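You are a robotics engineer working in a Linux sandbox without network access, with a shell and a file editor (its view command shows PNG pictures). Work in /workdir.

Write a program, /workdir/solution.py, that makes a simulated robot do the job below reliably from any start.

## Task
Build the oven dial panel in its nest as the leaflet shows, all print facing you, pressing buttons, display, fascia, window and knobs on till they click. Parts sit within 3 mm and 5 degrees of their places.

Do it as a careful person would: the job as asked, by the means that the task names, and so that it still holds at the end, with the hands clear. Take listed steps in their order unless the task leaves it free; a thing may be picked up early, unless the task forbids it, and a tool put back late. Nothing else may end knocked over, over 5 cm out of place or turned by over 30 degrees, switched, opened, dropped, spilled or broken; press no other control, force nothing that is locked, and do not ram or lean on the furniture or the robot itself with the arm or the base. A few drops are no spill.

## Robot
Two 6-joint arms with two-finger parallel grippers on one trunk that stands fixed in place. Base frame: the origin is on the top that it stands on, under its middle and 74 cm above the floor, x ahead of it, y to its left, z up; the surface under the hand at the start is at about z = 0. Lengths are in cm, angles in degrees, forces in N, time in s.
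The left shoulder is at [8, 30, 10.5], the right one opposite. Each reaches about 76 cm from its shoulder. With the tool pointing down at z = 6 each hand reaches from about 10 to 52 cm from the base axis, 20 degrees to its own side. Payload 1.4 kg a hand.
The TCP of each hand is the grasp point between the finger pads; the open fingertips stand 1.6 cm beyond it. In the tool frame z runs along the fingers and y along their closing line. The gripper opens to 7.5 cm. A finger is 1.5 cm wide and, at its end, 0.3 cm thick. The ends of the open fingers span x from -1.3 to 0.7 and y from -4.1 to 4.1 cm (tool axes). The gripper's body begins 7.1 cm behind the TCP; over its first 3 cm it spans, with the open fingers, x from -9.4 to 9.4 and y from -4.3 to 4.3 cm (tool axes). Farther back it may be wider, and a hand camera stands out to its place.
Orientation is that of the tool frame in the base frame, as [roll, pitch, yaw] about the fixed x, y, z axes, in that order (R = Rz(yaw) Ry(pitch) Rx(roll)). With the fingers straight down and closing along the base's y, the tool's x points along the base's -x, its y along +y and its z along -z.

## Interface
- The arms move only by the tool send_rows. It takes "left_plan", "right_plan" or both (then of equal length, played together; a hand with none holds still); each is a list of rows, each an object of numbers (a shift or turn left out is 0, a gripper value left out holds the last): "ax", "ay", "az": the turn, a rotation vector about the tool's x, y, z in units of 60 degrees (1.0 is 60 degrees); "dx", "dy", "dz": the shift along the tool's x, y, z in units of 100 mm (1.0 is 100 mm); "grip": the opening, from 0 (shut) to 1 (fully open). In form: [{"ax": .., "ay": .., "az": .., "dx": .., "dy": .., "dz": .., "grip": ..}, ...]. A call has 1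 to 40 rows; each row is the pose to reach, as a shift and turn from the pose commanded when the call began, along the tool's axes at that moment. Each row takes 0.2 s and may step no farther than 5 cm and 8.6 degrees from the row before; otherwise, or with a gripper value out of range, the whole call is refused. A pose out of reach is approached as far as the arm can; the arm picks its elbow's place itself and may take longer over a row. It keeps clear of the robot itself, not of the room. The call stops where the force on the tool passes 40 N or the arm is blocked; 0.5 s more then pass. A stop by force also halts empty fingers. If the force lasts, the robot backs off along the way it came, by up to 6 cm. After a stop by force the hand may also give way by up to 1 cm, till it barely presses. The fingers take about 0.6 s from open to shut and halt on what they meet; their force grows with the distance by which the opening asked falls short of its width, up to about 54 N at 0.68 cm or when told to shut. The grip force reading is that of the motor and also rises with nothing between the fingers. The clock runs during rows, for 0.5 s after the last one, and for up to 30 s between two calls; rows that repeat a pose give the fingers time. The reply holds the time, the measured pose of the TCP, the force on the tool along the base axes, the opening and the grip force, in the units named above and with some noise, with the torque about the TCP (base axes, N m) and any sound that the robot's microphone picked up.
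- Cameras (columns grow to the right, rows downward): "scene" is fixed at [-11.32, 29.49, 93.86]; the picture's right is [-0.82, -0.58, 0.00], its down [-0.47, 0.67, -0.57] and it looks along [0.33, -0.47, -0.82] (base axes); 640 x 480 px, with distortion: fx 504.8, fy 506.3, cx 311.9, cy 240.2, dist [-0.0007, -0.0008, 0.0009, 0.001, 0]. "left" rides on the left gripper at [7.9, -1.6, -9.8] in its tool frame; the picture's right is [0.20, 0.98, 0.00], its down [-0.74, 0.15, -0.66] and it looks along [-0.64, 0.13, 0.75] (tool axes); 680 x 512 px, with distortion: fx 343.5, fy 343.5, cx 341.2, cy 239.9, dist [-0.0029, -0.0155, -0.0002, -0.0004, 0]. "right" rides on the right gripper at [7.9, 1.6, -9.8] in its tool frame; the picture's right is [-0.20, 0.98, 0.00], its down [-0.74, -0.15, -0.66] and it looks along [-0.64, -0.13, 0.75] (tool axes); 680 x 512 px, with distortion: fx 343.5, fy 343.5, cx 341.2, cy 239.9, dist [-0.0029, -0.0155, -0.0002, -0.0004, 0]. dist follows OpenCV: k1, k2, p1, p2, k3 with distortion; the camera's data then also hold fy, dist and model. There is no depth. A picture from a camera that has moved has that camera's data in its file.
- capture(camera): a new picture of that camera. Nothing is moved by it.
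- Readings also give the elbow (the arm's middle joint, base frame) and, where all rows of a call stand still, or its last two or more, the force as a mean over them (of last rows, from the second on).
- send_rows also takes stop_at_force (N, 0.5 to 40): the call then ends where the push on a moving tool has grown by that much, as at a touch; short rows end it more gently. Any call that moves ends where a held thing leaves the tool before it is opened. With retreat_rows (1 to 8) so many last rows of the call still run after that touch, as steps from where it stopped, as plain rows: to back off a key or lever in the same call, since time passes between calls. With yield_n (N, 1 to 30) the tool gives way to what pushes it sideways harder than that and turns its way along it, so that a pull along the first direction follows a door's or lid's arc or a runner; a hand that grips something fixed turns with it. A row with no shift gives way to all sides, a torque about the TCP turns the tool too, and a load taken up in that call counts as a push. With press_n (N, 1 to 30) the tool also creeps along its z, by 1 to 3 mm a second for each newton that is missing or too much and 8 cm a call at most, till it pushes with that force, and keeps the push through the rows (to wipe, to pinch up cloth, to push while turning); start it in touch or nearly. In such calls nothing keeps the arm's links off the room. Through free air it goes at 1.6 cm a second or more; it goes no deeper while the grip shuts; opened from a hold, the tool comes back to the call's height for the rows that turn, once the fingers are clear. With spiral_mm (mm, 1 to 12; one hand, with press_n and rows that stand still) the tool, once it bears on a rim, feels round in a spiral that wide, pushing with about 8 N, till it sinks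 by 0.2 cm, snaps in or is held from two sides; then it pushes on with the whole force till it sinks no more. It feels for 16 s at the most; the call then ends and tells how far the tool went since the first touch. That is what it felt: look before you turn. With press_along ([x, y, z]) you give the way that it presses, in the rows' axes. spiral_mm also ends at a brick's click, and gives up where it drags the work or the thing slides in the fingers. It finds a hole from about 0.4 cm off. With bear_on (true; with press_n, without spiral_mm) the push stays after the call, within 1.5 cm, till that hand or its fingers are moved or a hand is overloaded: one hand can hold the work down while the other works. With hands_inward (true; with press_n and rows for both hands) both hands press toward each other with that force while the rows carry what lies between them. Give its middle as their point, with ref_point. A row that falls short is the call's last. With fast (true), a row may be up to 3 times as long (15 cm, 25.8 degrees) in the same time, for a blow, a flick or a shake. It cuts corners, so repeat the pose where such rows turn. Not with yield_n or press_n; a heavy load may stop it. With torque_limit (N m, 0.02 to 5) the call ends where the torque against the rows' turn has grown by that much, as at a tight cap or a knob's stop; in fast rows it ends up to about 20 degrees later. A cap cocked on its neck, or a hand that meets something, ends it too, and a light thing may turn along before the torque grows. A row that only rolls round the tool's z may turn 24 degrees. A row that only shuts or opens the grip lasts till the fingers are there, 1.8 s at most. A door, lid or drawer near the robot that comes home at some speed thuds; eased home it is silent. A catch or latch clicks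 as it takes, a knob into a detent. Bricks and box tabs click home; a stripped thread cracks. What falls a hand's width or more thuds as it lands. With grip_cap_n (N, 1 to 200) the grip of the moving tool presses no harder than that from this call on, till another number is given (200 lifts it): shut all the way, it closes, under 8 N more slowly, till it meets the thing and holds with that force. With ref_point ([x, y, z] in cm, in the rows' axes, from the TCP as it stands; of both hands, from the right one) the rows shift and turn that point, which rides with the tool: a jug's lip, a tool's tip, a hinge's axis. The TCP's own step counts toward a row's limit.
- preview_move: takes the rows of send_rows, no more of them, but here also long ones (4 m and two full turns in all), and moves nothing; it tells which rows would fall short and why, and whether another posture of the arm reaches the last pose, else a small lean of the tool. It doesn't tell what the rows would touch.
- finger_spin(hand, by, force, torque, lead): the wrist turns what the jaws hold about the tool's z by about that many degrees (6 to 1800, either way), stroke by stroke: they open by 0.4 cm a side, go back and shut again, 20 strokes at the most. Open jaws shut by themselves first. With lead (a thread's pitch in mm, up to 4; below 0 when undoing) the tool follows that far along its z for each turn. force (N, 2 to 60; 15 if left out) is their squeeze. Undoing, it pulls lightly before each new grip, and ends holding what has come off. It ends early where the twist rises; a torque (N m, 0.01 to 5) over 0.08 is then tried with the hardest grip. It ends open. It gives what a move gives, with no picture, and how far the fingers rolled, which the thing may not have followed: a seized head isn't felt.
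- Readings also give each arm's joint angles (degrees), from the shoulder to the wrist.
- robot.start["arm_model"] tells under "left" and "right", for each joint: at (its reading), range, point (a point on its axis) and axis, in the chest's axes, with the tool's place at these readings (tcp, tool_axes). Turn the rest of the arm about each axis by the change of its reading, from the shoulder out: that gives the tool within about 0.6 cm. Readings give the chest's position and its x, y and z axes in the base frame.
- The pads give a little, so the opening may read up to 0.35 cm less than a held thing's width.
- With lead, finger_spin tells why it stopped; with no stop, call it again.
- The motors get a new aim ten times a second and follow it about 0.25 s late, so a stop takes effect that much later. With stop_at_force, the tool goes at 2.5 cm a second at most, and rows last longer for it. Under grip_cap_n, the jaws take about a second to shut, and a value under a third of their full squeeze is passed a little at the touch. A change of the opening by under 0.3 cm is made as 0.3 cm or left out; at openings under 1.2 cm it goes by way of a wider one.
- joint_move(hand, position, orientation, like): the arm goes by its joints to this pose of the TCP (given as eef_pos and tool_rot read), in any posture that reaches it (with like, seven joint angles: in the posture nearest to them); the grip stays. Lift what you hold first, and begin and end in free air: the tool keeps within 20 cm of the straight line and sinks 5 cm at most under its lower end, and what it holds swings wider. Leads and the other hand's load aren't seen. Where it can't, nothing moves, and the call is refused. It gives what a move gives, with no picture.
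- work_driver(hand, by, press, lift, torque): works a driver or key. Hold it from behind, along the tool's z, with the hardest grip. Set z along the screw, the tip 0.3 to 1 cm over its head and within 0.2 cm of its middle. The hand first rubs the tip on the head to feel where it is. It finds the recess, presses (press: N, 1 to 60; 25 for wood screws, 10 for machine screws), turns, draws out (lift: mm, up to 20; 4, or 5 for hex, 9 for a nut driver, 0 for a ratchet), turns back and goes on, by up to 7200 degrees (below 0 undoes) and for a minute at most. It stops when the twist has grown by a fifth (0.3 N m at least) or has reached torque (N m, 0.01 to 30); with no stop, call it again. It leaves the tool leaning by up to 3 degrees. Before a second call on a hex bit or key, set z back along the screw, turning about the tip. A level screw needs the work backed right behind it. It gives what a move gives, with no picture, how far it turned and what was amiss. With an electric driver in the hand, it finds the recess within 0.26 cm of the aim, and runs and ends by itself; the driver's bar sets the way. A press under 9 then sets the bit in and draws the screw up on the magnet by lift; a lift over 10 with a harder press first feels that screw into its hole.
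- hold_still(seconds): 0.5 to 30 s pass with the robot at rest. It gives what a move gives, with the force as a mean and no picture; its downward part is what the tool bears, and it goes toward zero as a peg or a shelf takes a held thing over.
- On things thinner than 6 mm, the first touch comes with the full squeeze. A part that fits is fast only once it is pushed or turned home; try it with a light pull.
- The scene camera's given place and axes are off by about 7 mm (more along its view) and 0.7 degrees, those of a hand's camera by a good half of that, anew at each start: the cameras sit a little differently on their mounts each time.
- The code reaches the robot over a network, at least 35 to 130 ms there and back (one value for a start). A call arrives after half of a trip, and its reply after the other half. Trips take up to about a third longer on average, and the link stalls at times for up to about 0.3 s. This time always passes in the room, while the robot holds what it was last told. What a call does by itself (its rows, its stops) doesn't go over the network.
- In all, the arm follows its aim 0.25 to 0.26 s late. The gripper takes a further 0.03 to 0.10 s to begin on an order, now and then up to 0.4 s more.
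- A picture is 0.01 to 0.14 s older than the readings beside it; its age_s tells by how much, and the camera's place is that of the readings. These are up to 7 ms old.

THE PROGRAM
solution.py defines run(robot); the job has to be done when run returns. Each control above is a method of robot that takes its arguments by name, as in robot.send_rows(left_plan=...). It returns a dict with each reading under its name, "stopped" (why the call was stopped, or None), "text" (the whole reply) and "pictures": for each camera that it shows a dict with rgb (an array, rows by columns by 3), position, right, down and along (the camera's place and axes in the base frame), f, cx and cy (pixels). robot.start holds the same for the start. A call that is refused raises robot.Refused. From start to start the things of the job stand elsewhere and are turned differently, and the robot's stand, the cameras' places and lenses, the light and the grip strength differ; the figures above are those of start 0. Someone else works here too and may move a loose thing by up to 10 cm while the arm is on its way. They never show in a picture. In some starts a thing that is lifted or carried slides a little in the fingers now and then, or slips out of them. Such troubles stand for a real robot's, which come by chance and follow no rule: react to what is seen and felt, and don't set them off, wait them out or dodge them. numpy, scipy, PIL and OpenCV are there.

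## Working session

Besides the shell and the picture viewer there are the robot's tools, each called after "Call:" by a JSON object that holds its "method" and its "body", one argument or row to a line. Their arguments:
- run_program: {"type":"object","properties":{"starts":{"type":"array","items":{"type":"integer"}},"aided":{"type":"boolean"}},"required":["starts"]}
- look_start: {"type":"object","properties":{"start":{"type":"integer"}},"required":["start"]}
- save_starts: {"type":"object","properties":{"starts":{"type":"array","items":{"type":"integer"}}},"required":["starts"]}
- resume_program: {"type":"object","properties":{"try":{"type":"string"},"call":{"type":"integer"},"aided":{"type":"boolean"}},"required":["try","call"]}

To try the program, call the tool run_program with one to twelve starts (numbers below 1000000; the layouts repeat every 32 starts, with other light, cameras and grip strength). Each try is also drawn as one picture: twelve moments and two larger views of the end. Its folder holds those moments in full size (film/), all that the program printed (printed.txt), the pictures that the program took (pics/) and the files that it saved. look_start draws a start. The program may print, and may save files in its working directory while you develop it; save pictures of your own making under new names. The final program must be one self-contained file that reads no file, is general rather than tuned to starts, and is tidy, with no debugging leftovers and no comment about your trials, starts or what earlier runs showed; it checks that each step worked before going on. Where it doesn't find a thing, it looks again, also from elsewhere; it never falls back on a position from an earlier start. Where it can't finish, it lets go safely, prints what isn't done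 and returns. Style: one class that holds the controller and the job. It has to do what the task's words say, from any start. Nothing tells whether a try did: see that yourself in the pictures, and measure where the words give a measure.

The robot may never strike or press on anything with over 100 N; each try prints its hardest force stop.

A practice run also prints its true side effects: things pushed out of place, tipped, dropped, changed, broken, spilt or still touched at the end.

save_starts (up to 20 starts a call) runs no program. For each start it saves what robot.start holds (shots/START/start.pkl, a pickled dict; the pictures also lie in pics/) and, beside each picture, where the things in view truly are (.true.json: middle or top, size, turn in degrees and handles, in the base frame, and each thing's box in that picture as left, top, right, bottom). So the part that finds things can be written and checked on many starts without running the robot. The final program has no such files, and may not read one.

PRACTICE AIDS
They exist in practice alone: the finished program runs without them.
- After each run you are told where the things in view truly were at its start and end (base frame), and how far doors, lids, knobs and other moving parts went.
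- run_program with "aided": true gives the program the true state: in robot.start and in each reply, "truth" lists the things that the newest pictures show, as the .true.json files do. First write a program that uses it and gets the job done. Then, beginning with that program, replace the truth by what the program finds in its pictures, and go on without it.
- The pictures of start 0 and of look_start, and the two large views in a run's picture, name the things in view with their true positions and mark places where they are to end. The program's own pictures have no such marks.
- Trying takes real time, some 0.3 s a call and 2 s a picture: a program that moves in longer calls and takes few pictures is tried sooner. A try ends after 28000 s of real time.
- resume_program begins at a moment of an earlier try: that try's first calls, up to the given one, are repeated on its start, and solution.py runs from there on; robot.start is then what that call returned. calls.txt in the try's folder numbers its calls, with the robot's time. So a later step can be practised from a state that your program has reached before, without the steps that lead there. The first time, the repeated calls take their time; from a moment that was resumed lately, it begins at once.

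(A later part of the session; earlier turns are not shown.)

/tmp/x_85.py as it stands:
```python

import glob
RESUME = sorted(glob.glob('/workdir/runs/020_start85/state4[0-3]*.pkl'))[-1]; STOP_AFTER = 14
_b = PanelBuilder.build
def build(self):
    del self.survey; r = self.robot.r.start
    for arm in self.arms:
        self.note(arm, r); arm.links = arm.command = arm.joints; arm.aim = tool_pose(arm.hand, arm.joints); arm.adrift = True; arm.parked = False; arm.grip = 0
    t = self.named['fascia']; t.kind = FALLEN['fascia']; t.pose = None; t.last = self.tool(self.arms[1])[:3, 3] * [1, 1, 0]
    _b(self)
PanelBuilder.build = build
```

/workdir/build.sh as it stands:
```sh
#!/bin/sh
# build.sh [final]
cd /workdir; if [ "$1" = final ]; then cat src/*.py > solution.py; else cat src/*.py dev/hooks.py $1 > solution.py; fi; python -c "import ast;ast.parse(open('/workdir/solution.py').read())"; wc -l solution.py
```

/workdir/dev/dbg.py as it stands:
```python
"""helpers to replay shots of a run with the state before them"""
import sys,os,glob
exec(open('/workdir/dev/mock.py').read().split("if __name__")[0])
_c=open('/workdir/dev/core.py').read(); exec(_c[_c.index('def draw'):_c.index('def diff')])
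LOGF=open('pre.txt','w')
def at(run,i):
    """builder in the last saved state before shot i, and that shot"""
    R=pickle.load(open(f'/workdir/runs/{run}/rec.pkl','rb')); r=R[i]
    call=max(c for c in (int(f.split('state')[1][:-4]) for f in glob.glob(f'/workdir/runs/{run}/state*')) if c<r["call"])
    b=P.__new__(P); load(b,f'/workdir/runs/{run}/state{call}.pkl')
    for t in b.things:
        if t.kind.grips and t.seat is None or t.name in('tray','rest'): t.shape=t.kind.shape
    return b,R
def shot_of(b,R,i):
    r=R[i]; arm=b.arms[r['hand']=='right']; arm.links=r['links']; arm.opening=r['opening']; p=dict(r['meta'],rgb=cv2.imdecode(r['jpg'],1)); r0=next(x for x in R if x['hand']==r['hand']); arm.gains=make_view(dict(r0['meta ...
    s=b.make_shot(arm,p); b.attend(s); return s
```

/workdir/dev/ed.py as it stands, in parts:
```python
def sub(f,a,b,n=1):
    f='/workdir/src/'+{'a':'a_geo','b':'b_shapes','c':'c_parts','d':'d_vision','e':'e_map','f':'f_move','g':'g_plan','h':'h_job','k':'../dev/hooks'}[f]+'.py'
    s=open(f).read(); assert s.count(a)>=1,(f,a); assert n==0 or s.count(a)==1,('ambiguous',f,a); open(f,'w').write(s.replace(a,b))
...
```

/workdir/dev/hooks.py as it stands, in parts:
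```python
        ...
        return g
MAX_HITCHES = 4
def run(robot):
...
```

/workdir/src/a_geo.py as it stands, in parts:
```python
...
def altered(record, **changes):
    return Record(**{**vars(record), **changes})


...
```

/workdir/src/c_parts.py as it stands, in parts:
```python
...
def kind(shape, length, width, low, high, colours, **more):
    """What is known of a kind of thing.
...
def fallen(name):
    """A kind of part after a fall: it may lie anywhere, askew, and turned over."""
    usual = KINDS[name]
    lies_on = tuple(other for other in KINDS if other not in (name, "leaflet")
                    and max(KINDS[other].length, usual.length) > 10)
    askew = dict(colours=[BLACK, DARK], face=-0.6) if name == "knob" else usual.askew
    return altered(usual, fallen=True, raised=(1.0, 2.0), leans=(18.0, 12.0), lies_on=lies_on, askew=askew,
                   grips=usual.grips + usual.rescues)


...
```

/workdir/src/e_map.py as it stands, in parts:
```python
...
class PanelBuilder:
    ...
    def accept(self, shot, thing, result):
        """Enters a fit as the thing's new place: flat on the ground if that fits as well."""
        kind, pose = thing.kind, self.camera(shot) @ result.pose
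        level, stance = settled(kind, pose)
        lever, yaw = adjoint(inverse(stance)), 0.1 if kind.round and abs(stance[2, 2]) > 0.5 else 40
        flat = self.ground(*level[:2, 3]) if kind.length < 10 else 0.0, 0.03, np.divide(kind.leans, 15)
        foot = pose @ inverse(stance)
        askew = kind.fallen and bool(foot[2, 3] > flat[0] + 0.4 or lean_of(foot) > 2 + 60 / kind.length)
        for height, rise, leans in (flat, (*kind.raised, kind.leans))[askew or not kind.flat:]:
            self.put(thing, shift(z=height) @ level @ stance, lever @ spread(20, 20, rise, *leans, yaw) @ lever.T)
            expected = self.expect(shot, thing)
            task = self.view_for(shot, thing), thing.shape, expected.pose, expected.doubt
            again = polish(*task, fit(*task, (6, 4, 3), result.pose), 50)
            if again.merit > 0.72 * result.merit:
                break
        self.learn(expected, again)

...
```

```bash
cd /workdir/dev; cat t_fall.py; cat ed.py; cat ../src/d_vision.py
```

```text
"""fallen finder on recorded sweeps: python t_fall.py idx..."""
exec(open('/workdir/dev/dbg.py').read())
CASES=[('026_start85',0,'fascia',(27.1,-31.7,4.9,-99)),('026_start85',24,'fascia',(27.1,-31.7,4.9,-99)),('025_start85',0,'fascia',(37.3,-38.7,1.7,71)),('025_start85',28,'fascia',(38.2,-50.4,1.7,133)),
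 ('024_start86',32,'plate',None),('024_start87',103,'fascia',None),('024_start87',117,'fascia',None)]
for s in (5,10,15,16):
    n0,TR=pickle.load(open(f'/workdir/runs/023_start{s}/truth.pkl','rb')); T={}
    for tr in TR:
        for x in (tr if isinstance(tr,list) else tr['things']): T[x['name']]=x
    CASES+=[(f'023_start{s}',n0,n,(*T[k]['centre'],T[k]['yaw'],T[k]['tilt'])) for n,k in (('plate','grey back plate'),('board','dial board'),('fascia','black fascia'))]
if os.path.exists('/workdir/dev/cases.py'): exec(open('/workdir/dev/cases.py').read())
def setup(k,n=10):
    run,i,name,tr=CASES[k]; R=pickle.load(open(f'/workdir/runs/{run}/rec.pkl','rb')); calls=sorted(int(f.split('state')[1][:-4]) for f in glob.glob(f'/workdir/runs/{run}/state*'))
    b=P.__new__(P); load(b,f'/workdir/runs/{run}/state{next(c for c in calls if c>=R[i+n-1]["call"])}.pkl'); b.surveying=True; b.refuted=[]
    shots=[shot_of(b,R,j) for j in range(i,i+n)]; t=b.named[name]; old=t.pose; t.pose=None; t.kind=FALLEN[name]
    for s in shots: b.attend(s); b.measure(s,b.nest)
    if tr is None: tr=(*apply(old,[0,0,(t.kind.low+t.kind.high)/2]),yaw_of(old),lean_of(old))
    return b,shots,t,tr
def show(t,p): return '%s yaw %.0f lean %.0f'%(apply(p,[0,0,(t.kind.low+t.kind.high)/2]).round(1),yaw_of(p),lean_of(p))
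if __name__=='__main__':
  for k in map(int,sys.argv[1:]):
    b,shots,t,tr=setup(k); t0=time.process_time(); h=b.find(t,shots)
    if t.kind.length<10:
        R=pickle.load(open(f'/workdir/runs/{CASES[k][0]}/rec.pkl','rb')); i=min(range(CASES[k][1]+24,len(R)),key=lambda i:np.linalg.norm((R[i]['cam']@inverse(R[i]['mount'])@[0,0,11,1])[:2]-tr[:2])); s=shot_of(b,R,i)
        for n in GROUND: b.named[n].pose is not None and b.measure(s,b.named[n])
        print('   hints err',[round(np.hypot(*(x[:2]-tr[:2])),1) for x in h[:3]],end=' '); b.find(t,[s])
    print(k,CASES[k][:3],np.round(tr,1),'=>',t.pose is not None and show(t,t.pose),'cpu %.0f'%(time.process_time()-t0))
    if t.kind.length>10: print('    ',' | '.join('%s r%.0f s%.2f L%.0f'%(f.at[:2].round(),f.rank,f.share,lean_of(b.camera(f.shot)@f.result.pose)) for i,f in enumerate(b.finds) if i==0 or f.rank<.9*b.finds[i-1].rank)[:110],flush=True)
def sub(f,a,b,n=1):
    f='/workdir/src/'+{'a':'a_geo','b':'b_shapes','c':'c_parts','d':'d_vision','e':'e_map','f':'f_move','g':'g_plan','h':'h_job','k':'../dev/hooks'}[f]+'.py'
    s=open(f).read(); assert s.count(a)>=1,(f,a); assert n==0 or s.count(a)==1,('ambiguous',f,a); open(f,'w').write(s.replace(a,b))
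def cut(f,a,b,new):
    """replace from a up to (not including) b"""
    f='/workdir/src/'+{'a':'a_geo','b':'b_shapes','c':'c_parts','d':'d_vision','e':'e_map','f':'f_move','g':'g_plan','h':'h_job','k':'../dev/hooks'}[f]+'.py'
    s=open(f).read(); assert s.count(a)==1,(f,a,s.count(a)); i=s.index(a); j=s.index(b,i) if b else len(s); open(f,'w').write(s[:i]+new+s[j:])

# ---------------------------------------------------------------- measuring in a picture

def project(view, points):
    """Pixels of points given in the camera's frame; NaN for those far outside the view."""
    depth = np.where(points[..., 2] > 0.5, points[..., 2], np.nan)
    x, y = points[..., 0] / depth, points[..., 1] / depth
    r2 = x * x + y * y
    r2 = np.where(r2 < 3.0, r2, np.nan)
    k1, k2, p1, p2, k3 = view.dist
    radial = 1 + r2 * (k1 + r2 * (k2 + r2 * k3))
    return np.stack([view.cx + view.fx * (x * radial + 2 * p1 * x * y + p2 * (r2 + 2 * x * x)),
                     view.cy + view.fy * (y * radial + p1 * (r2 + 2 * y * y) + 2 * p2 * x * y)], -1)


def sample(image, pixels, how=cv2.INTER_LINEAR):
    return cv2.remap(image, np.nan_to_num(pixels, nan=-9.0).astype(np.float32), None, how)


def tone(rgb):
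    """Colour as (a third of log brightness, red against green, blue against green)."""
    red, green, blue = np.moveaxis(np.log(np.asarray(rgb, np.float32) + 14), -1, 0)
    return np.stack([(red + green + blue) / 9, red - green, blue - green], -1)


def make_view(picture, gains=None):
    """A picture, balanced so that the table top has its usual colour; a first balance comes from the grey gripper."""
    rgb = picture["rgb"].astype(np.float32)
    if gains is None:
        gains = GRIPPER / np.median(rgb[-50:, 280:400], axis=(0, 1))
    few = rgb[::4, ::4].reshape(-1, 3)
    light, red, blue = (tone(few * gains) - tone(TABLE)).T
    table = few[(np.hypot(red, blue) < 0.14) & (abs(light) < 0.25)]
    if len(table) > 600:
        gains = TABLE / np.median(table, axis=0)
    rgb = cv2.GaussianBlur(rgb * np.float32(gains), (0, 0), 0.6)
    return Record(rgb=rgb, gains=gains, free=np.ones(rgb.shape[:2], np.uint8), fx=picture["f"],
                  fy=picture.get("fy", picture["f"]), cx=picture["cx"], cy=picture["cy"],
                  dist=np.asarray(picture.get("dist", np.zeros(5)), float))


def find_edges(view, seen, pose, reach):
    """For each sample, the steps in colour that lie within `reach` pixels across its edge."""
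    pixels = project(view, apply(pose, seen.points))
    along = project(view, apply(pose, seen.points + 0.01 * seen.along)) - pixels
    normals = unit(along)[:, ::-1] * [1, -1]
    across = project(view, apply(pose, seen.points + 0.01 * seen.across)) - pixels
    normals *= np.sign(np.sum(normals * across, 1, keepdims=True))
    usable = np.flatnonzero(np.isfinite(normals).all(1) & (sample(view.free, pixels[None], cv2.INTER_NEAREST)[0] > 0))
    if len(usable) < 4:
        return None
    pixels, normals = pixels[usable], normals[usable]
    step = 0.5 if reach < 6 else 1.0
    offsets, gap = np.arange(-reach - 2, reach + 2.01, step), int(1 / step)
    line = pixels[:, None] + normals[:, None] * offsets[None, :, None]
    profile = sum(sample(view.rgb, line + k * normals[:, None, ::-1] * [1, -1]) for k in (-1, 0, 1)) / 3
    slope = np.linalg.norm(profile[:, 3 * gap:-gap] - profile[:, gap:-3 * gap], axis=2)
    tones, offsets = tone(profile), offsets[2 * gap:-2 * gap]
    before, after = tones[:, :-4 * gap], tones[:, 4 * gap:]
    inner, outer = tone(seen.inner[usable])[:, None], tone(seen.outer[usable])[:, None]
    wanted = np.where(np.isnan(outer), (before + after) / 2, outer) - inner
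    agreement = np.nan_to_num(np.sum(unit(after - before) * unit(wanted), 2), nan=1.0)
    agreement = np.clip(np.where(np.isnan(outer[..., 0]), agreement * 5, agreement * 2 - 0.3), 0, 1)
    left, middle, right = slope[:, :-2], slope[:, 1:-1], slope[:, 2:]
    peak = (middle > left) & (middle >= right)
    peak &= sample(view.free, line[:, 2 * gap + 1:-2 * gap - 1], cv2.INTER_NEAREST) > 0
    strength = peak * agreement[:, 1:-1] * middle ** 2 / (middle ** 2 + 14.0 ** 2)
    place = offsets[1:-1] + step * 0.5 * (left - right) / np.minimum(left - 2 * middle + right, -1e-6)
    best = np.argsort(-strength, 1)[:, :4]
    return Record(usable=usable, points=seen.points[usable], pixels=pixels, normals=normals,
                  place=np.take_along_axis(np.where(peak, place, 0), best, 1),
                  strength=np.take_along_axis(strength, best, 1))


def match(view, found, pose, width):
    """Distance from each sample to its likeliest step, and that step's weight."""
    moved_by = np.sum((project(view, apply(pose, found.points)) - found.pixels) * found.normals, 1)
    gaps = found.place - np.nan_to_num(moved_by, nan=99.0)[:, None]
    weights = found.strength / (1 + (gaps / width) ** 2) ** 2
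    rows, best = np.arange(len(gaps)), weights.argmax(1)
    return gaps[rows, best], weights[rows, best]


def slopes(view, found, pose):
    """Pixels that each sample moves across its edge per unit twist of the shape."""
    points = apply(pose, found.points)
    gain = found.normals * [view.fx, view.fy] / points[:, 2:]
    push = np.column_stack([gain, -np.sum(gain * points[:, :2], 1) / points[:, 2]]) @ pose[:3, :3]
    return np.hstack([push, np.radians(np.cross(found.points, push))])


def fit(view, shape, guess, doubt, reaches=(10, 5, 3), start=None):
    """The shape's pose in the camera's frame, from a guess and its covariance `doubt`.

    The result also holds what the picture tells of the pose, and the share and number of samples that lie on an edge.
    """
    pose, prior = guess if start is None else start, np.linalg.inv(doubt)
    for reach in reaches:
        seen = visible_edges(shape, inverse(pose)[:3, 3])
        found = find_edges(view, seen, pose, reach) if len(seen.index) else None
        if found is None:
            return Record(pose=guess, samples=0, share=0.0, count=0.0, merit=0.0, information=np.zeros((6, 6)))
        for width in reach * np.array([0.8, 0.6, 0.45, 0.35, 0.3]):
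            gaps, weights = match(view, found, pose, width)
            slope = slopes(view, found, pose)
            weighted = slope.T * weights / max(1.0, width / 2) ** 2
            information = weighted @ slope
            pull = weighted @ gaps - prior @ to_twist(inverse(guess) @ pose)
            pose = pose @ to_pose(np.linalg.solve(information + prior, pull))
    # Long edges fit anywhere along their length, so the samples that fix that place have half the say.
    weights, lengthwise = match(view, found, pose, 1.6)[1], slope[:, 0] ** 2
    lengthwise += 4 * np.mean(np.sum(slope[:, :2] ** 2, 1)) / len(slope)
    share = np.sqrt(weights.mean() * np.average(weights, weights=lengthwise))
    return Record(pose=pose, information=information, samples=len(weights), share=share, count=share * len(weights),
                  merit=share ** 2 * len(weights), found=found)


def fit_widely(view, shape, guess, doubt):
    """As fit, but tried from enough starts to cover the doubt."""
    points = visible_edges(shape, inverse(guess)[:3, 3]).points
    pixels = project(view, apply(guess, points))
    shown = sample(view.free, pixels[None], cv2.INTER_NEAREST)[0] > 0 if len(points) else []
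    if np.sum(shown) < 4:
        return fit(view, shape, guess, doubt)
    root = np.linalg.cholesky(doubt)
    moves = [(project(view, apply(guess @ to_pose(0.01 * twist), points)) - pixels)[shown].ravel() for twist in root.T]
    ways, sizes, _ = np.linalg.svd(np.nan_to_num(moves) / (0.01 * np.sqrt(np.sum(shown))), full_matrices=False)
    steps = [np.arange(-n, n + 1) * 14 / max(size, 1.0)
             for size, most in zip(sizes, (4, 3, 1)) for n in [min(most, int(size / 6))]]
    starts = [guess @ to_pose(root @ ways[:, :3] @ step) for step in product(*steps)]
    if len(starts) > 3:
        starts = [guess, *sorted(starts, key=lambda start: -fit(view, shape, guess, doubt, (10,), start).merit)[:3]]
    reaches = (12, 6, 3) if sizes[0] > 2.5 else (7, 4, 3)
    return max((fit(view, shape, guess, doubt, reaches, start) for start in starts), key=lambda f: f.merit)


def polish(view, shape, guess, doubt, best, effort):
    """Refits from random poses near a poor fit, half of them turned back toward the guess, to leave wrong edges."""
    chance, prior = np.random.default_rng(0), np.linalg.inv(doubt)
    for tries, (pixels, back) in enumerate(cycle(product((3, 6, 12), (0, 1)))):
        if best.share < 0.2 or tries >= effort * (0.8 - best.share):
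            return best
        slope = slopes(view, best.found, best.pose)
        leverage = slope.T @ slope / len(slope)
        if pixels < 3 * np.sqrt(np.trace(leverage @ doubt)):
            twist = np.linalg.cholesky(np.linalg.inv(prior + 3 * leverage / pixels ** 2)) @ chance.normal(size=6)
            twist[2:] += back * chance.uniform() * to_twist(inverse(best.pose) @ guess)[2:]
            other = fit(view, shape, guess, doubt, (pixels + 1, 3), best.pose @ to_pose(twist))
            best = other if other.merit > 1.04 * best.merit else best


def fit_well(view, shape, guess, doubt):
    return polish(view, shape, guess, doubt, fit_widely(view, shape, guess, doubt), 80)


def box_corners(kind, margin=0.0):
    x, y = kind.length / 2 + margin, kind.width / 2 + margin
    return np.array(list(product((-x, x), (-y, y), (kind.low, kind.high))))


def likeness(tones, colours):
    """How near tones come to one of the colours; hue counts more than saturation."""
    best = 0.0
    for light, *chroma in tone(colours):
        (red, blue), strength = unit(np.add(chroma, 1e-4)), np.hypot(*chroma)
        scales = [[1 / 0.15, 0, 0], np.divide([0, red, blue], 0.16 + 0.17 * strength), np.divide([0, -blue, red], 0.16)]
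        gaps = (tones - np.float32([light, *chroma])) @ np.float32(scales).T
        best = np.maximum(best, np.exp(-0.5 * np.sum(gaps ** 2, -1)))
    return best


def spot(view, camera, kind, free):
    """Level poses, with scores, where a thing's colours fill its outline and the ground shows round it.

    `free` is 0 where not to look, and 2 on what the thing may lie on.
    """
    scale = np.clip(10 / kind.width, 1.5, 5.0)
    x, y = np.meshgrid(np.arange(max(camera[0, 3] - 55, -5), 72, 1 / scale),
                       np.arange(camera[1, 3] - 55, camera[1, 3] + 55, 1 / scale))
    level = np.full(x.shape, kind.raised[0] - kind.low + kind.face)
    pixels = project(view, apply(inverse(camera), np.dstack([x, y, level])))
    free, tones = sample(free, pixels, cv2.INTER_NEAREST), tone(sample(view.rgb, pixels))
    near = np.min([np.hypot(x - at[0], y - at[1]) for at in SHOULDER.values()], 0) < 68
    near &= np.hypot(x + 2, y) > 9  # the robot's trunk
    body = likeness(tones, kind.colours)
    ground = np.maximum(likeness(tones, [TABLE]), np.where(free == 2, 1.0, 0.45) * (1 - body))
    layers = [ground - 0.35, body - 0.25] + ([likeness(tones, kind.core[2]) - 0.25] if kind.core else [])
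    size = int((np.hypot(kind.length, kind.width) / 2 + 2) * scale)
    u, v = np.meshgrid(*[np.arange(-size, size + 1) / scale] * 2)
    yaws, scores = [0] if kind.round else np.arange(0, 180, 5 if kind.length > 10 else 15), []
    for yaw in np.radians(yaws):
        along, across = abs(u * np.cos(yaw) + v * np.sin(yaw)), abs(v * np.cos(yaw) - u * np.sin(yaw))
        out = np.maximum(along - kind.length / 2, across - kind.width / 2)
        out = np.hypot(u, v) - kind.width / 2 if kind.round else out
        core = (along < kind.core[0] / 2) & (across < kind.core[1] / 2) if kind.core else np.False_
        zones = (out > 0.4) & (out < 1.4), (out < 0) & ~core, core
        means = [cv2.filter2D(np.float32(layer * (free > 0)), -1, np.float32(zone / zone.sum()),
                              borderType=cv2.BORDER_CONSTANT) for layer, zone in zip(layers, zones)]
        scores.append(np.prod(np.maximum(means, 0), 0) ** (1 / len(means)) / 0.7)
    best, which, found = np.max(scores, 0) * near, np.argmax(scores, 0), []
    for _ in range(3):
        i = np.unravel_index(best.argmax(), best.shape)
        if best[i] > 0.25:
            found.append((best[i], shift(x[i], y[i], kind.raised[0] - kind.low) @ turn(Z, yaws[which[i]])))
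        best[np.hypot(x - x[i], y - y[i]) < max(kind.width, 1.5)] = 0
    return found


# The outlines of a finger (y from its pad outward), of the two carriages and of the gripper's body.
FINGER = np.array([[0.7, 2.4, -7.4], [0.7, 2.4, -5.16], [-5.15, 0.2, -3.68], [0.7, 0.0, -7.4], [-5.15, 0.2, -7.4],
                   [0.68, 0.76, -1.25], [0.68, 0.0, -1.25], [-2.95, 0.0, -1.25]])
FINGER_END = np.array([[0.68, 0.76, -1.25], [0.68, 0.0, -1.25], [-2.95, 0.0, -1.25], [0.68, 0.38, 0.95],
                       [0.7, 0.12, 1.4], [0.7, 0.0, 1.4], [0.33, 0.03, 1.6], [-0.75, 0.0, 1.2]])
CARRIAGES = (np.array(list(product((-3.0, 1.1), (-3.7, 2.4), (-9.5, -6.6)))),
             np.array(list(product((-9.0, -2.0), (-3.7, 2.4), (-9.5, -6.6)))))
BODY = np.array(list(product((-9.0, 0.5), (-4.6, 4.6), (-14.0, -7.2))))


def cover(view, free, points, margin, value=0):
    """Fills the convex outline of points in the camera's frame."""
    if points[:, 2].max() < 1:
        return
    pixels = points[:, :2] / np.maximum(points[:, 2:], 0.3) * [view.fx, view.fy] + [view.cx, view.cy]
    exact = project(view, points)
    hull = cv2.convexHull(np.where(np.isnan(exact), pixels, exact).round().astype(np.int32))
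    cv2.fillConvexPoly(free, hull, value)
    cv2.polylines(free, [hull], True, value, 2 * margin + 1)


def blanked(view, kind, pose):
    """The view less the pixels that a thing hides; its pose is in the camera's frame."""
    outline = circle(0, 0, kind.width, 12) if kind.round else rectangle(0, 0, kind.length, kind.width)
    free = np.ones_like(view.free)
    cover(view, free, apply(pose, [(x, y, z) for x, y in outline for z in (kind.low, min(kind.high, 1.1))]), 3)
    if kind.opening:
        cover(view, free, apply(pose, [(x, y, 0) for x, y in rectangle(0, 0, *kind.opening) * 0.9]), 0, 1)
    return altered(view, free=free * view.free)


def cover_gripper(view, hand, mount, opening, margin=3):
    """Marks the pixels that the gripper fills; `mount` is the camera's pose in the tool's frame."""
    near = 1 if hand == "left" else -1
    pieces = [(FINGER, 1), (FINGER, -1), (FINGER_END, 1), (FINGER_END, -1), (CARRIAGES[0], near),
              (CARRIAGES[1], -near)]
    for points, side in pieces:
        cover(view, view.free, apply(inverse(mount), (points + [0, opening / 2, 0]) * [1, side, 1]), margin)
    cover(view, view.free, apply(inverse(mount), BODY), margin)
```

```bash
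cd /workdir/dev; export OMP_NUM_THREADS=1 OPENBLAS_NUM_THREADS=1; cat > /tmp/e1.py <<'E'
from ed import *
sub('e',"askew = kind.fallen and bool(foot","askew = kind.fallen and not kind.round and bool(foot")
E
PYTHONPATH=. python /tmp/e1.py; ../build.sh; (python t_fall.py $(seq 19 33) > /tmp/o1 2>&1 & python t_fall.py $(seq 34 48) > /tmp/o2 2>&1; wait); cat /tmp/o1 /tmp/o2 | cut -c1-200
```

```text
1922 solution.py
   hints err [np.float64(0.5)] 19 ('023_start5', 45, 'red') [ 29.5 -50.2   1.3 -89.    0. ] => [ 30.1 -49.9   0.5] yaw 0 lean 1 cpu 2
   hints err [np.float64(0.1)] 20 ('023_start5', 45, 'orange') [ 28.7 -44.5   1.1  -5.   90. ] => [ 29.  -44.5   1.1] yaw -5 lean 90 cpu 3
   hints err [np.float64(0.5)] 21 ('023_start5', 45, 'yellow') [ 37.5 -47.9   0.7 -87.   90. ] => [ 36.  -37.1  -0.7] yaw -77 lean 81 cpu 3
   hints err [np.float64(0.4)] 22 ('023_start5', 45, 'white') [ 27.6 -47.4   1.3 -80.    0. ] => [ 29.  -51.9   8. ] yaw -60 lean 30 cpu 2
   hints err [np.float64(0.4), np.float64(68.8), np.float64(48.8)] 23 ('023_start5', 45, 'blue') [ 36.6 -46.4   0.7 -62.   90. ] => [ 37.  -46.3   0.7] yaw -61 lean 90 cpu 6
   hints err [np.float64(1.3)] 24 ('023_start5', 45, 'green') [ 26.1 -40.8   1.1 -79.   90. ] => [ 26.4 -40.7   1.1] yaw -79 lean 90 cpu 4
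   hints err [np.float64(0.1), np.float64(26.1), np.float64(42.7)] 25 ('023_start5', 45, 'display') [ 35.4 -18.8   1.2 134.  170. ] => [ 35.5 -18.8   0.9] yaw 134 lean 172 cpu 41
   hints err [np.float64(0.2)] 26 ('023_start5', 45, 'window') [ 40.8  19.6   1.5 -72.   19. ] => [40.7 19.5  1.5] yaw 108 lean 18 cpu 3
   hints err [np.float64(0.9)] 27 ('023_start10', 43, 'red') [ 36.5 -41.5   0.9  -5.    0. ] => [ 36.7 -41.5   0.9] yaw -0 lean 0 cpu 2
   hints err [np.float64(1.6)] 28 ('023_start10', 43, 'orange') [ 27.6 -34.6   0.7 -75.   90. ] => [ 27.9 -34.3  -0.1] yaw -72 lean 83 cpu 2
   hints err [np.float64(0.2)] 29 ('023_start10', 43, 'yellow') [ 29.8 -55.7   1.1 -68.   90. ] => [ 30.1 -55.6   1.1] yaw -67 lean 90 cpu 2
   hints err [np.float64(0.2), np.float64(34.2), np.float64(8.8)] 30 ('023_start10', 43, 'white') [ 20.6 -50.    1.3 -68.    0. ] => [ 24.2 -55.1   6.3] yaw 30 lean 41 cpu 4
   hints err [np.float64(0.4), np.float64(69.6)] 31 ('023_start10', 43, 'blue') [ 30.2 -48.3   0.9  -3.    0. ] => [ 30.5 -48.3   0.9] yaw -0 lean 0 cpu 4
   hints err [np.float64(0.4)] 32 ('023_start10', 43, 'green') [ 18.5 -46.7   1.3 -70.    0. ] => [ 18.5 -46.7   1.3] yaw 0 lean 0 cpu 4
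   hints err [np.float64(0.3), np.float64(30.0), np.float64(26.2)] 33 ('023_start10', 43, 'display') [  41.7  -20.4    0.7 -137.   180. ] => [ 41.7 -20.   -0.1] yaw -137 lean 172 cpu 34
   hints err [np.float64(0.3)] 34 ('023_start10', 43, 'window') [ 40.8   7.6   1.4 -92.    0. ] => [40.8  7.4  1.4] yaw 88 lean 0 cpu 3
   hints err [np.float64(0.3)] 35 ('023_start15', 45, 'red') [ 36.6 -29.3   0.7 -90.   90. ] => [ 36.9 -29.2   0.7] yaw -89 lean 90 cpu 2
   hints err [np.float64(0.8)] 36 ('023_start15', 45, 'orange') [ 24.4  -7.5   1.3 -83.    0. ] => [24.6 -7.5  1.3] yaw 0 lean 0 cpu 2
   hints err [np.float64(1.3)] 37 ('023_start15', 45, 'yellow') [ 29.  -39.2   0.7 -58.   90. ] => [ 29.2 -39.4   0.7] yaw -58 lean 90 cpu 2
   hints err [np.float64(0.3), np.float64(9.6)] 38 ('023_start15', 45, 'white') [ 28.2 -27.6   1.3 -98.    0. ] => [ 28.4 -27.5   1.3] yaw 0 lean 0 cpu 3
   hints err [np.float64(0.4), np.float64(65.6), np.float64(75.0)] 39 ('023_start15', 45, 'blue') [  23.2  -25.8    1.3 -107.     0. ] => [ 23.4 -24.8   0. ] yaw -0 lean 160 cpu 4
   hints err [np.float64(0.6), np.float64(54.9)] 40 ('023_start15', 45, 'green') [  27.3  -15.7    1.3 -111.     0. ] => [ 27.2 -15.    0.5] yaw 3 lean 23 cpu 4
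   hints err [np.float64(18.3), np.float64(29.1), np.float64(34.2)] 41 ('023_start15', 45, 'display') [ 48.1  26.8   0.6 -82.   20. ] => False cpu 56
   hints err [np.float64(1.1)] 42 ('023_start16', 46, 'red') [ 31.7 -15.2   0.7 -62.   90. ] => [ 31.8 -15.2   0.7] yaw -60 lean 90 cpu 2
   hints err [np.float64(1.0)] 43 ('023_start16', 46, 'orange') [ 24.1   3.8   0.9 -72.    0. ] => [24.2  3.8  0.9] yaw -0 lean 0 cpu 2
   hints err [np.float64(0.8)] 44 ('023_start16', 46, 'yellow') [ 27.8 -19.8   0.9 -47.    0. ] => [ 27.8 -19.9   0.9] yaw 0 lean 0 cpu 2
   hints err [np.float64(0.3)] 45 ('023_start16', 46, 'white') [ 26.9   3.    0.9 -11.    0. ] => [27.5  3.5  0.2] yaw -4 lean 20 cpu 2
   hints err [np.float64(0.4), np.float64(70.8)] 46 ('023_start16', 46, 'blue') [ 26.6 -14.9   1.3 158.  180. ] => [ 26.3 -14.2   0.7] yaw 4 lean 23 cpu 3
   hints err [np.float64(1.0)] 47 ('023_start16', 46, 'green') [ 15.9  -0.9   1.3 -58.    0. ] => [15.8 -0.9  1.3] yaw -1 lean 0 cpu 3
   hints err [np.float64(0.3), np.float64(37.5), np.float64(51.3)] 48 ('023_start16', 46, 'display') [ 38.2  46.2   1.3 102.    8. ] => [38.2 46.1  1.1] yaw 102 lean 8 cpu 71
```

```bash
cd /workdir/dev; export OMP_NUM_THREADS=1 OPENBLAS_NUM_THREADS=1; cat > /tmp/e1.py <<'E'
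from ed import *
sub('c',"""    return altered(usual, fallen=True, raised=(1.0, 2.0), leans=(18.0, 12.0), lies_on=lies_on, askew=askew,
                   grips=usual.grips + usual.rescues)""","""    lie = dict(raised=(0.3, 0.35)) if usual.round else dict(raised=(1.0, 2.0), leans=(18.0, 12.0))
    return altered(usual, fallen=True, lies_on=lies_on, askew=askew, grips=usual.grips + usual.rescues, **lie)""")
E
PYTHONPATH=. python /tmp/e1.py; ../build.sh; (python t_fall.py 19 20 21 22 23 24 27 28 29 30 31 32 > /tmp/o1 2>&1 & python t_fall.py 35 36 37 38 39 40 42 43 44 45 46 47 > /tmp/o2 2>&1; wait); cat /tmp/o1 /tmp/o2 | sed 's/np.float64//g' | cut -c1-200
```

```text
1922 solution.py
   hints err [(0.3)] 19 ('023_start5', 45, 'red') [ 29.5 -50.2   1.3 -89.    0. ] => [ 30. -50.   1.] yaw -0 lean 2 cpu 2
   hints err [(0.1)] 20 ('023_start5', 45, 'orange') [ 28.7 -44.5   1.1  -5.   90. ] => [ 29.  -44.5   1.1] yaw 175 lean 90 cpu 2
   hints err [(0.3), (10.1), (7.7)] 21 ('023_start5', 45, 'yellow') [ 37.5 -47.9   0.7 -87.   90. ] => [ 37.9 -47.8   0.7] yaw 94 lean 90 cpu 4
   hints err [(0.5)] 22 ('023_start5', 45, 'white') [ 27.6 -47.4   1.3 -80.    0. ] => [ 27.9 -47.3   1.3] yaw 0 lean 0 cpu 2
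   hints err [(0.4), (49.0), (69.4)] 23 ('023_start5', 45, 'blue') [ 36.6 -46.4   0.7 -62.   90. ] => [ 37.  -46.3   0.7] yaw -61 lean 90 cpu 4
   hints err [(0.6)] 24 ('023_start5', 45, 'green') [ 26.1 -40.8   1.1 -79.   90. ] => [ 26.4 -40.7   1.1] yaw 101 lean 90 cpu 2
   hints err [(0.6)] 27 ('023_start10', 43, 'red') [ 36.5 -41.5   0.9  -5.    0. ] => [ 36.7 -41.5   0.9] yaw -0 lean 0 cpu 1
   hints err [(0.8)] 28 ('023_start10', 43, 'orange') [ 27.6 -34.6   0.7 -75.   90. ] => [ 27.7 -34.6   0.7] yaw -74 lean 90 cpu 1
   hints err [(0.2)] 29 ('023_start10', 43, 'yellow') [ 29.8 -55.7   1.1 -68.   90. ] => [ 30.1 -55.6   1.1] yaw -67 lean 90 cpu 1
   hints err [(0.3), (36.1), (48.5)] 30 ('023_start10', 43, 'white') [ 20.6 -50.    1.3 -68.    0. ] => [ 20.9 -50.    1.3] yaw -0 lean 0 cpu 5
   hints err [(0.4), (70.2), (60.7)] 31 ('023_start10', 43, 'blue') [ 30.2 -48.3   0.9  -3.    0. ] => [ 30.5 -48.3   0.9] yaw -0 lean 0 cpu 3
   hints err [(0.3)] 32 ('023_start10', 43, 'green') [ 18.5 -46.7   1.3 -70.    0. ] => [ 18.5 -46.7   1.3] yaw -0 lean 0 cpu 2
   hints err [(0.7)] 35 ('023_start15', 45, 'red') [ 36.6 -29.3   0.7 -90.   90. ] => [ 36.9 -29.2   0.7] yaw -90 lean 90 cpu 1
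   hints err [(0.3)] 36 ('023_start15', 45, 'orange') [ 24.4  -7.5   1.3 -83.    0. ] => [24.6 -7.5  1.3] yaw 0 lean 0 cpu 2
   hints err [(0.9)] 37 ('023_start15', 45, 'yellow') [ 29.  -39.2   0.7 -58.   90. ] => [ 29.2 -39.4   0.7] yaw -58 lean 90 cpu 2
   hints err [(0.3), (27.8), (56.5)] 38 ('023_start15', 45, 'white') [ 28.2 -27.6   1.3 -98.    0. ] => [ 28.4 -27.5   1.3] yaw 0 lean 0 cpu 4
   hints err [(0.3), (65.2), (74.8)] 39 ('023_start15', 45, 'blue') [  23.2  -25.8    1.3 -107.     0. ] => [ 23.4 -25.6   1.1] yaw -0 lean 1 cpu 3
   hints err [(0.5), (55.9)] 40 ('023_start15', 45, 'green') [  27.3  -15.7    1.3 -111.     0. ] => [ 27.4 -15.7   1.3] yaw 0 lean 0 cpu 3
   hints err [(0.5)] 42 ('023_start16', 46, 'red') [ 31.7 -15.2   0.7 -62.   90. ] => [ 31.8 -15.2   0.7] yaw -60 lean 90 cpu 1
   hints err [(0.6)] 43 ('023_start16', 46, 'orange') [ 24.1   3.8   0.9 -72.    0. ] => [24.2  3.8  0.9] yaw -0 lean 0 cpu 2
   hints err [(0.4)] 44 ('023_start16', 46, 'yellow') [ 27.8 -19.8   0.9 -47.    0. ] => [ 27.8 -19.9   0.9] yaw 0 lean 0 cpu 2
   hints err [(0.1)] 45 ('023_start16', 46, 'white') [ 26.9   3.    0.9 -11.    0. ] => [27.   3.   0.9] yaw -0 lean 0 cpu 2
   hints err [(0.4), (71.0)] 46 ('023_start16', 46, 'blue') [ 26.6 -14.9   1.3 158.  180. ] => [ 26.6 -14.8   1.3] yaw 0 lean 0 cpu 2
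   hints err [(0.2)] 47 ('023_start16', 46, 'green') [ 15.9  -0.9   1.3 -58.    0. ] => [15.8 -1.   1.3] yaw 0 lean 0 cpu 2
```

```bash
cd /workdir/dev; export OMP_NUM_THREADS=1 OPENBLAS_NUM_THREADS=1; (time python mock.py 0 34 > /tmp/o1 2>&1 & python mock.py 7 26 > /tmp/o2 2>&1; wait); tail -5 /tmp/o1 /tmp/o2 | cut -c1-220; cd ..; ./build.sh /tmp/x_85.py
```

```text
1933 solution.py
real	0m23.543s
user	0m22.775s
sys	0m0.495s
tail: option used in invalid context -- 5
```

```bash
tail -n 4 /tmp/o1 | cut -c1-220;  tail -n 4 /tmp/o2 | cut -c1-220
```

```text
0 calls 436 t 7 [] relays ['board', 'display', 'window'] max cost 1.4
34 calls 467 t 16 [] relays ['plate', 'board', 'display', 'fascia'] max cost 1.5
7 calls 486 t 9 [] relays ['display', 'board', 'yellow', 'fascia', 'knob'] max cost 1.8
26 calls 470 t 12 [] relays ['display', 'plate', 'board', 'fascia', 'window'] max cost 0.9
```

Call:
{"method": "resume_program", "body": {
  "try": "020_start85",
  "call": 442
}}

```text
start 85: the program ran to its end; ended at 1036 s after 108 calls; force stops 0; side effects: none; picture: runs/027_start85/film.png
truly, at the start (base frame, cm): grey back plate middle [14.7, -4.4, 1.4], turned -94.0 degrees; dial board middle [37.2, 4.1, 3.1], turned -96.0 degrees; brass spacer middle [20.3, -48.6, 1.3], turned -85.0 degrees; brass spacer middle [20.6, -52.4, 1.3], turned -85.0 degrees; brass spacer middle [20.9, -56.2, 1.3], turned -85.0 degrees; brass spacer middle [21.2, -60.0, 1.3], turned -85.0 degrees; red button middle [16.1, -61.0, 1.3], turned -85.0 degrees; orange button middle [15.1, -49.0, 1.3], turned -85.0 degrees; yellow button middle [16.8, -69.0, 1.3], turned -85.0 degrees; white button middle [15.7, -57.0, 1.3], turned -85.0 degrees; blue button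 middle [16.4, -65.0, 1.3], turned -85.0 degrees; green button middle [15.4, -53.0, 1.3], turned -85.0 degrees; silver-topped knob middle [21.6, -64.0, 1.3], turned -85.0 degrees; silver-topped knob middle [22.0, -68.7, 1.3], turned -85.0 degrees; digit display middle [51.0, 17.7, 0.6], turned -54.0 degrees; black fascia middle [35.7, -61.9, 1.7], turned 115.0 degrees
truly, at the end (base frame, cm): grey back plate middle [28.5, -25.5, 2.2], turned -90.0 degrees; dial board middle [28.6, -25.5, 4.6], turned -90.0 degrees; red button middle [28.6, -17.8, 4.4], turned -9.0 degrees; orange button middle [28.6, -19.6, 4.4], turned 64.0 degrees; yellow button middle [28.6, -21.4, 4.4], turned -100.0 degrees; white button middle [28.5, -29.6, 4.4], turned -9.0 degrees; blue button middle [28.5, -31.4, 4.4], turned -99.0 degrees; green button middle [28.5, -33.2, 4.4], turned -101.0 degrees; silver-topped knob middle [21.6, -64.0, 1.3], turned -85.0 degrees; silver-topped knob middle [22.0, -68.7, 1.3], turned -85.0 degrees; digit display middle [28.6, -25.6, 3.8], turned -89.0 degrees; black fascia middle [28.5, -25.5, 3.3], turned -90.0 degrees; display window middle [44.8, 4.1, 1.4], turned -88.0 degrees; leaflet middle [53.9, -25.8, 13.3], turned -87.0 degrees; pink parts rack middle [30.0, 67.5, 0.8], turned -90.0 degrees; panel parts tray middle [18.5, -58.8, 0.6], turned -85.0 degrees
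FAILED RuntimeError('stop') 3 left
```

```bash
cd /workdir; grep -v "^      #\|stage" runs/027_start85/log.txt | cut -c1-230 | head -70
```

```text
SURVEY call 431 shot 0
    resync [-0.07  0.01 -0.   -0.    0.02  0.07]
    resync [-0.05 -0.38  0.15 -0.1  -0.01 -0.12]
  leaflet 51.9,-25.7,-87 c141 s0; tray 18.2,-58.8,95 c77 s82; rest 40.7,8.5,-88 c86 s91; fascia 26.5,-31.9,-99 c2788 s75; window 44.7,4.2,92 c81 s89; knob 21.4,-64.1,-0 c63 s69; knob 21.9,-68.6,-0 c72 s77
STEP fascia [0.  0.  4.1] call 490 clock 909.0 real 257 cpu 108
  take fascia [ 26.52 -31.93   6.39] right tilt 0 w 5.8  cost 1.3 q [  0. -29. 142.  48.   8.  79.] call 490
    settle 0 calls [0.02 0.04 0.26] [0.01 0.01 0.04]
    settle 0 calls [-0.01 -0.02 -0.09] [-0.04  0.14  0.22]
    taken: w 5.75 off [-0.03  0.    0.09 -0.   -0.1   0.  ]
  set down at [19.47 -1.4   3.3 ] -120 lean 0 q [ 63.  21. 100.  59.   1.  -2.]
    lower: left 0.08 [-0.03 -0.07  0.08] [-0.07  0.08  0.08] F [0.4, 0.3, 2.7]
    eased [-23.95  -9.06  -1.51] F [0.6, -0.3, -0.2]
STEP fascia [0.  0.  4.1] call 508 clock 979.2 real 342 cpu 115
  take fascia [19.48 -1.5   3.3 ] right tilt 0 w 5.8  cost 0.0 q [ 63.  22. 100.  59.   2.  -3.] call 508
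    settle 0 calls [-0.01  0.01  0.31] [ 0.3  -0.14 -0.03]
    settle 3 calls [ 0.03  0.05 -0.04] [ 0.19 -0.08  0.22]
    taken: w 5.75 off [ 0.   -0.    0.04 -0.   -0.1   0.  ]
  seat fascia q [ 21.  -3. 125.  58.   2.  70.] call 518
    settle 1 calls [ 0.01  0.06 -0.03] [ 0.27  0.34 -0.17]
    settle 0 calls [-0.01  0.05 -0.06] [ 0.27  0.49 -0.2 ]
    lower: left 0.49 [ 0.12 -0.09  0.49] [-0.05 -0.31 -0.18] F [1.1, -2.4, 8.6]
    rub 6 [-0.11  0.13 -0.03 -0.4   0.81 -0.16] F [0.7, 0.1, 4.9]
    push 8 [-0.09  0.1  -0.06 -0.39  0.78 -0.25] F [0.7, -0.1, 10.9]
    push 15 [-0.1   0.12 -0.13 -0.4   0.81 -0.19] F [1.4, 0.7, 17.0]
      TEXT ['heard: snap'] call 534
    push 22 [-0.1  -0.01 -0.31 -0.6   0.91 -0.19] F [1.2, 1.0, 23.0]
    eased [-0.02  0.13 -0.09] F [0.4, -0.5, -1.1]
    height seen -0.01
    SEATED fascia [ 0.02  0.01 -0.01  0.08  0.09 -0.08]
Traceback (most recent call last):
  File "solution.py", line 1918, in run
    try: b.build()
         ~~~~~~~^^
  File "solution.py", line 1932, in build
    _b(self)
    ~~^^^^^^
  File "solution.py", line 1798, in build
    self.advance()
    ~~~~~~~~~~~~^^
  File "solution.py", line 1825, in g
    c = before(self, *a, **k) if before else None
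        ~~~~~~^^^^^^^^^^^^^^^
  File "solution.py", line 1881, in b_advance
    if STOP_AFTER is not None and len(STEPS) - len(self.steps) >= STOP_AFTER: raise RuntimeError('stop')
                                                                              ^^^^^^^^^^^^^^^^^^^^^^^^^^
RuntimeError: stop

END calls 539 real 475 cpu 119
```

View /workdir/runs/027_start85/film.png

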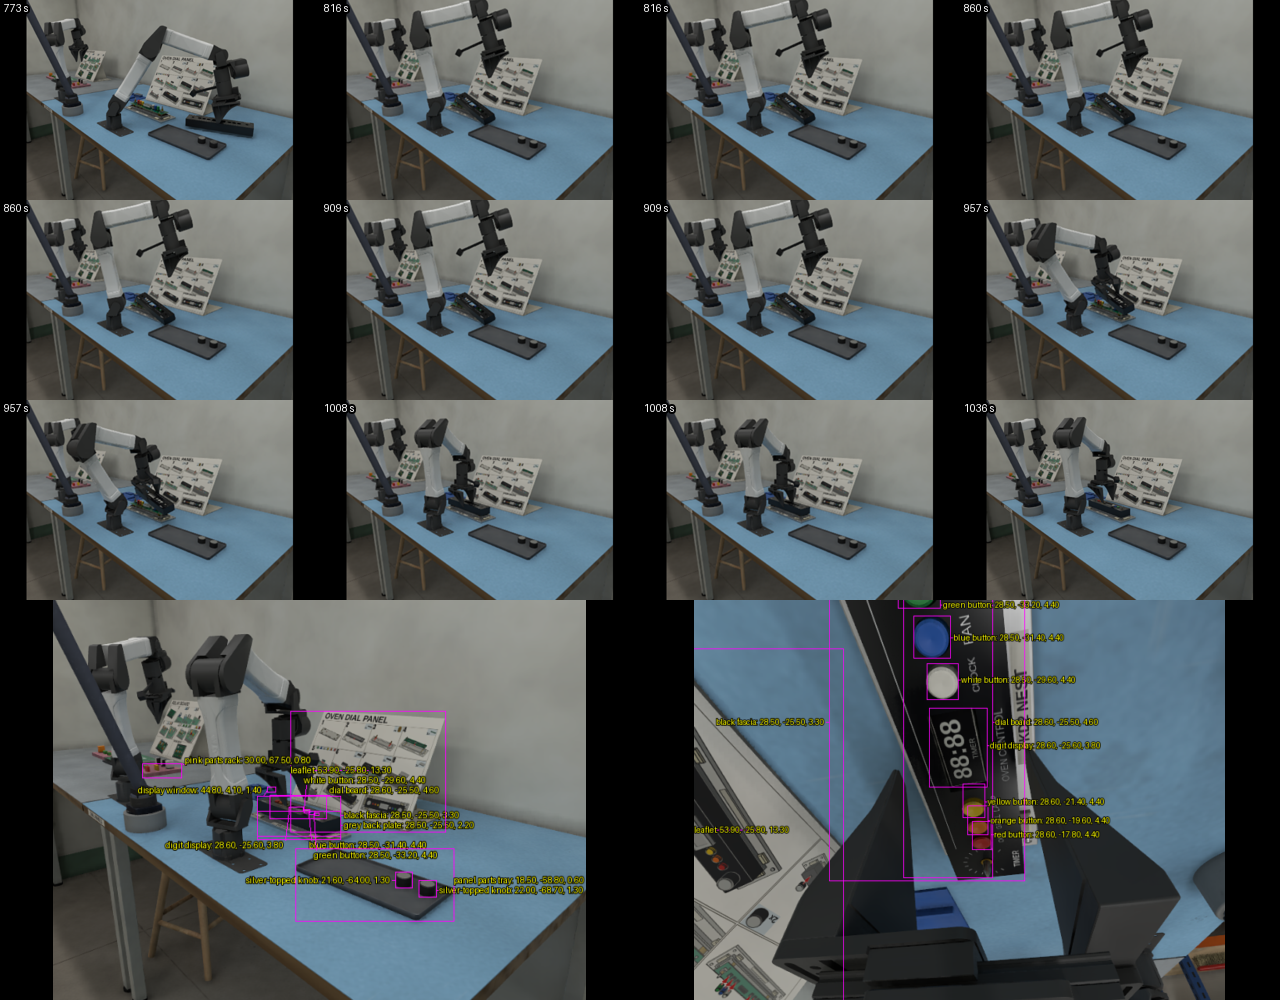

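```bash
cd /workdir; sed -i 's/^MAX_HITCHES = 4/MAX_HITCHES = 7/' dev/hooks.py; ./build.sh; cat dev/digest.py
```

```text
1922 solution.py
"""digest.py RUN [starts]: one line per start: per part 'name:tries(left..)force height'"""
import sys,glob,re
for d in sorted(glob.glob(f'/workdir/runs/{sys.argv[1]}_start*'),key=lambda p:int(p.split('start')[1])):
    s=d.split('start')[1]
    if len(sys.argv)>2 and s not in sys.argv[2].split(','): continue
    out=[]; cur=None
    for l in open(d+'/log.txt'):
        if l.startswith('  seat '): cur=[l.split()[1][:3],[],'']; out.append(cur)
        elif l.startswith('  set down'): out.append(['~'+name,[],'']); cur=None
        elif l.startswith('  take'): name=l.split()[1][:3]; cur=None
        elif l.startswith('SURVEY'): out.append(['S',[],'']); cur=None
        elif l.startswith('HITCH'): out.append(['!'+l[6:l.index(' call')][-28:]+'!',[],'']); cur=None
        elif l.startswith('END'): out.append([l.strip()[4:],[],''])
        elif cur:
            if 'lower: left' in l: cur[1].append('%.0f'%(float(l.split()[2])*10))
            elif 'PRESS' in l: cur[1].append('P')
            elif 'heard' in l and cur[1]: cur[1][-1]+='*'
            elif '  push ' in l and float(l.split()[1])>12: cur[1][-1]+='+'
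            elif 'height seen' in l: h=l.split()[-1]; cur[2]='' if h!='None' and abs(float(h))<.15 else '='+h
    print(s+':',' '.join(c[0]+(':'+','.join(c[1]) if c[1] else '')+c[2] for c in out))
```

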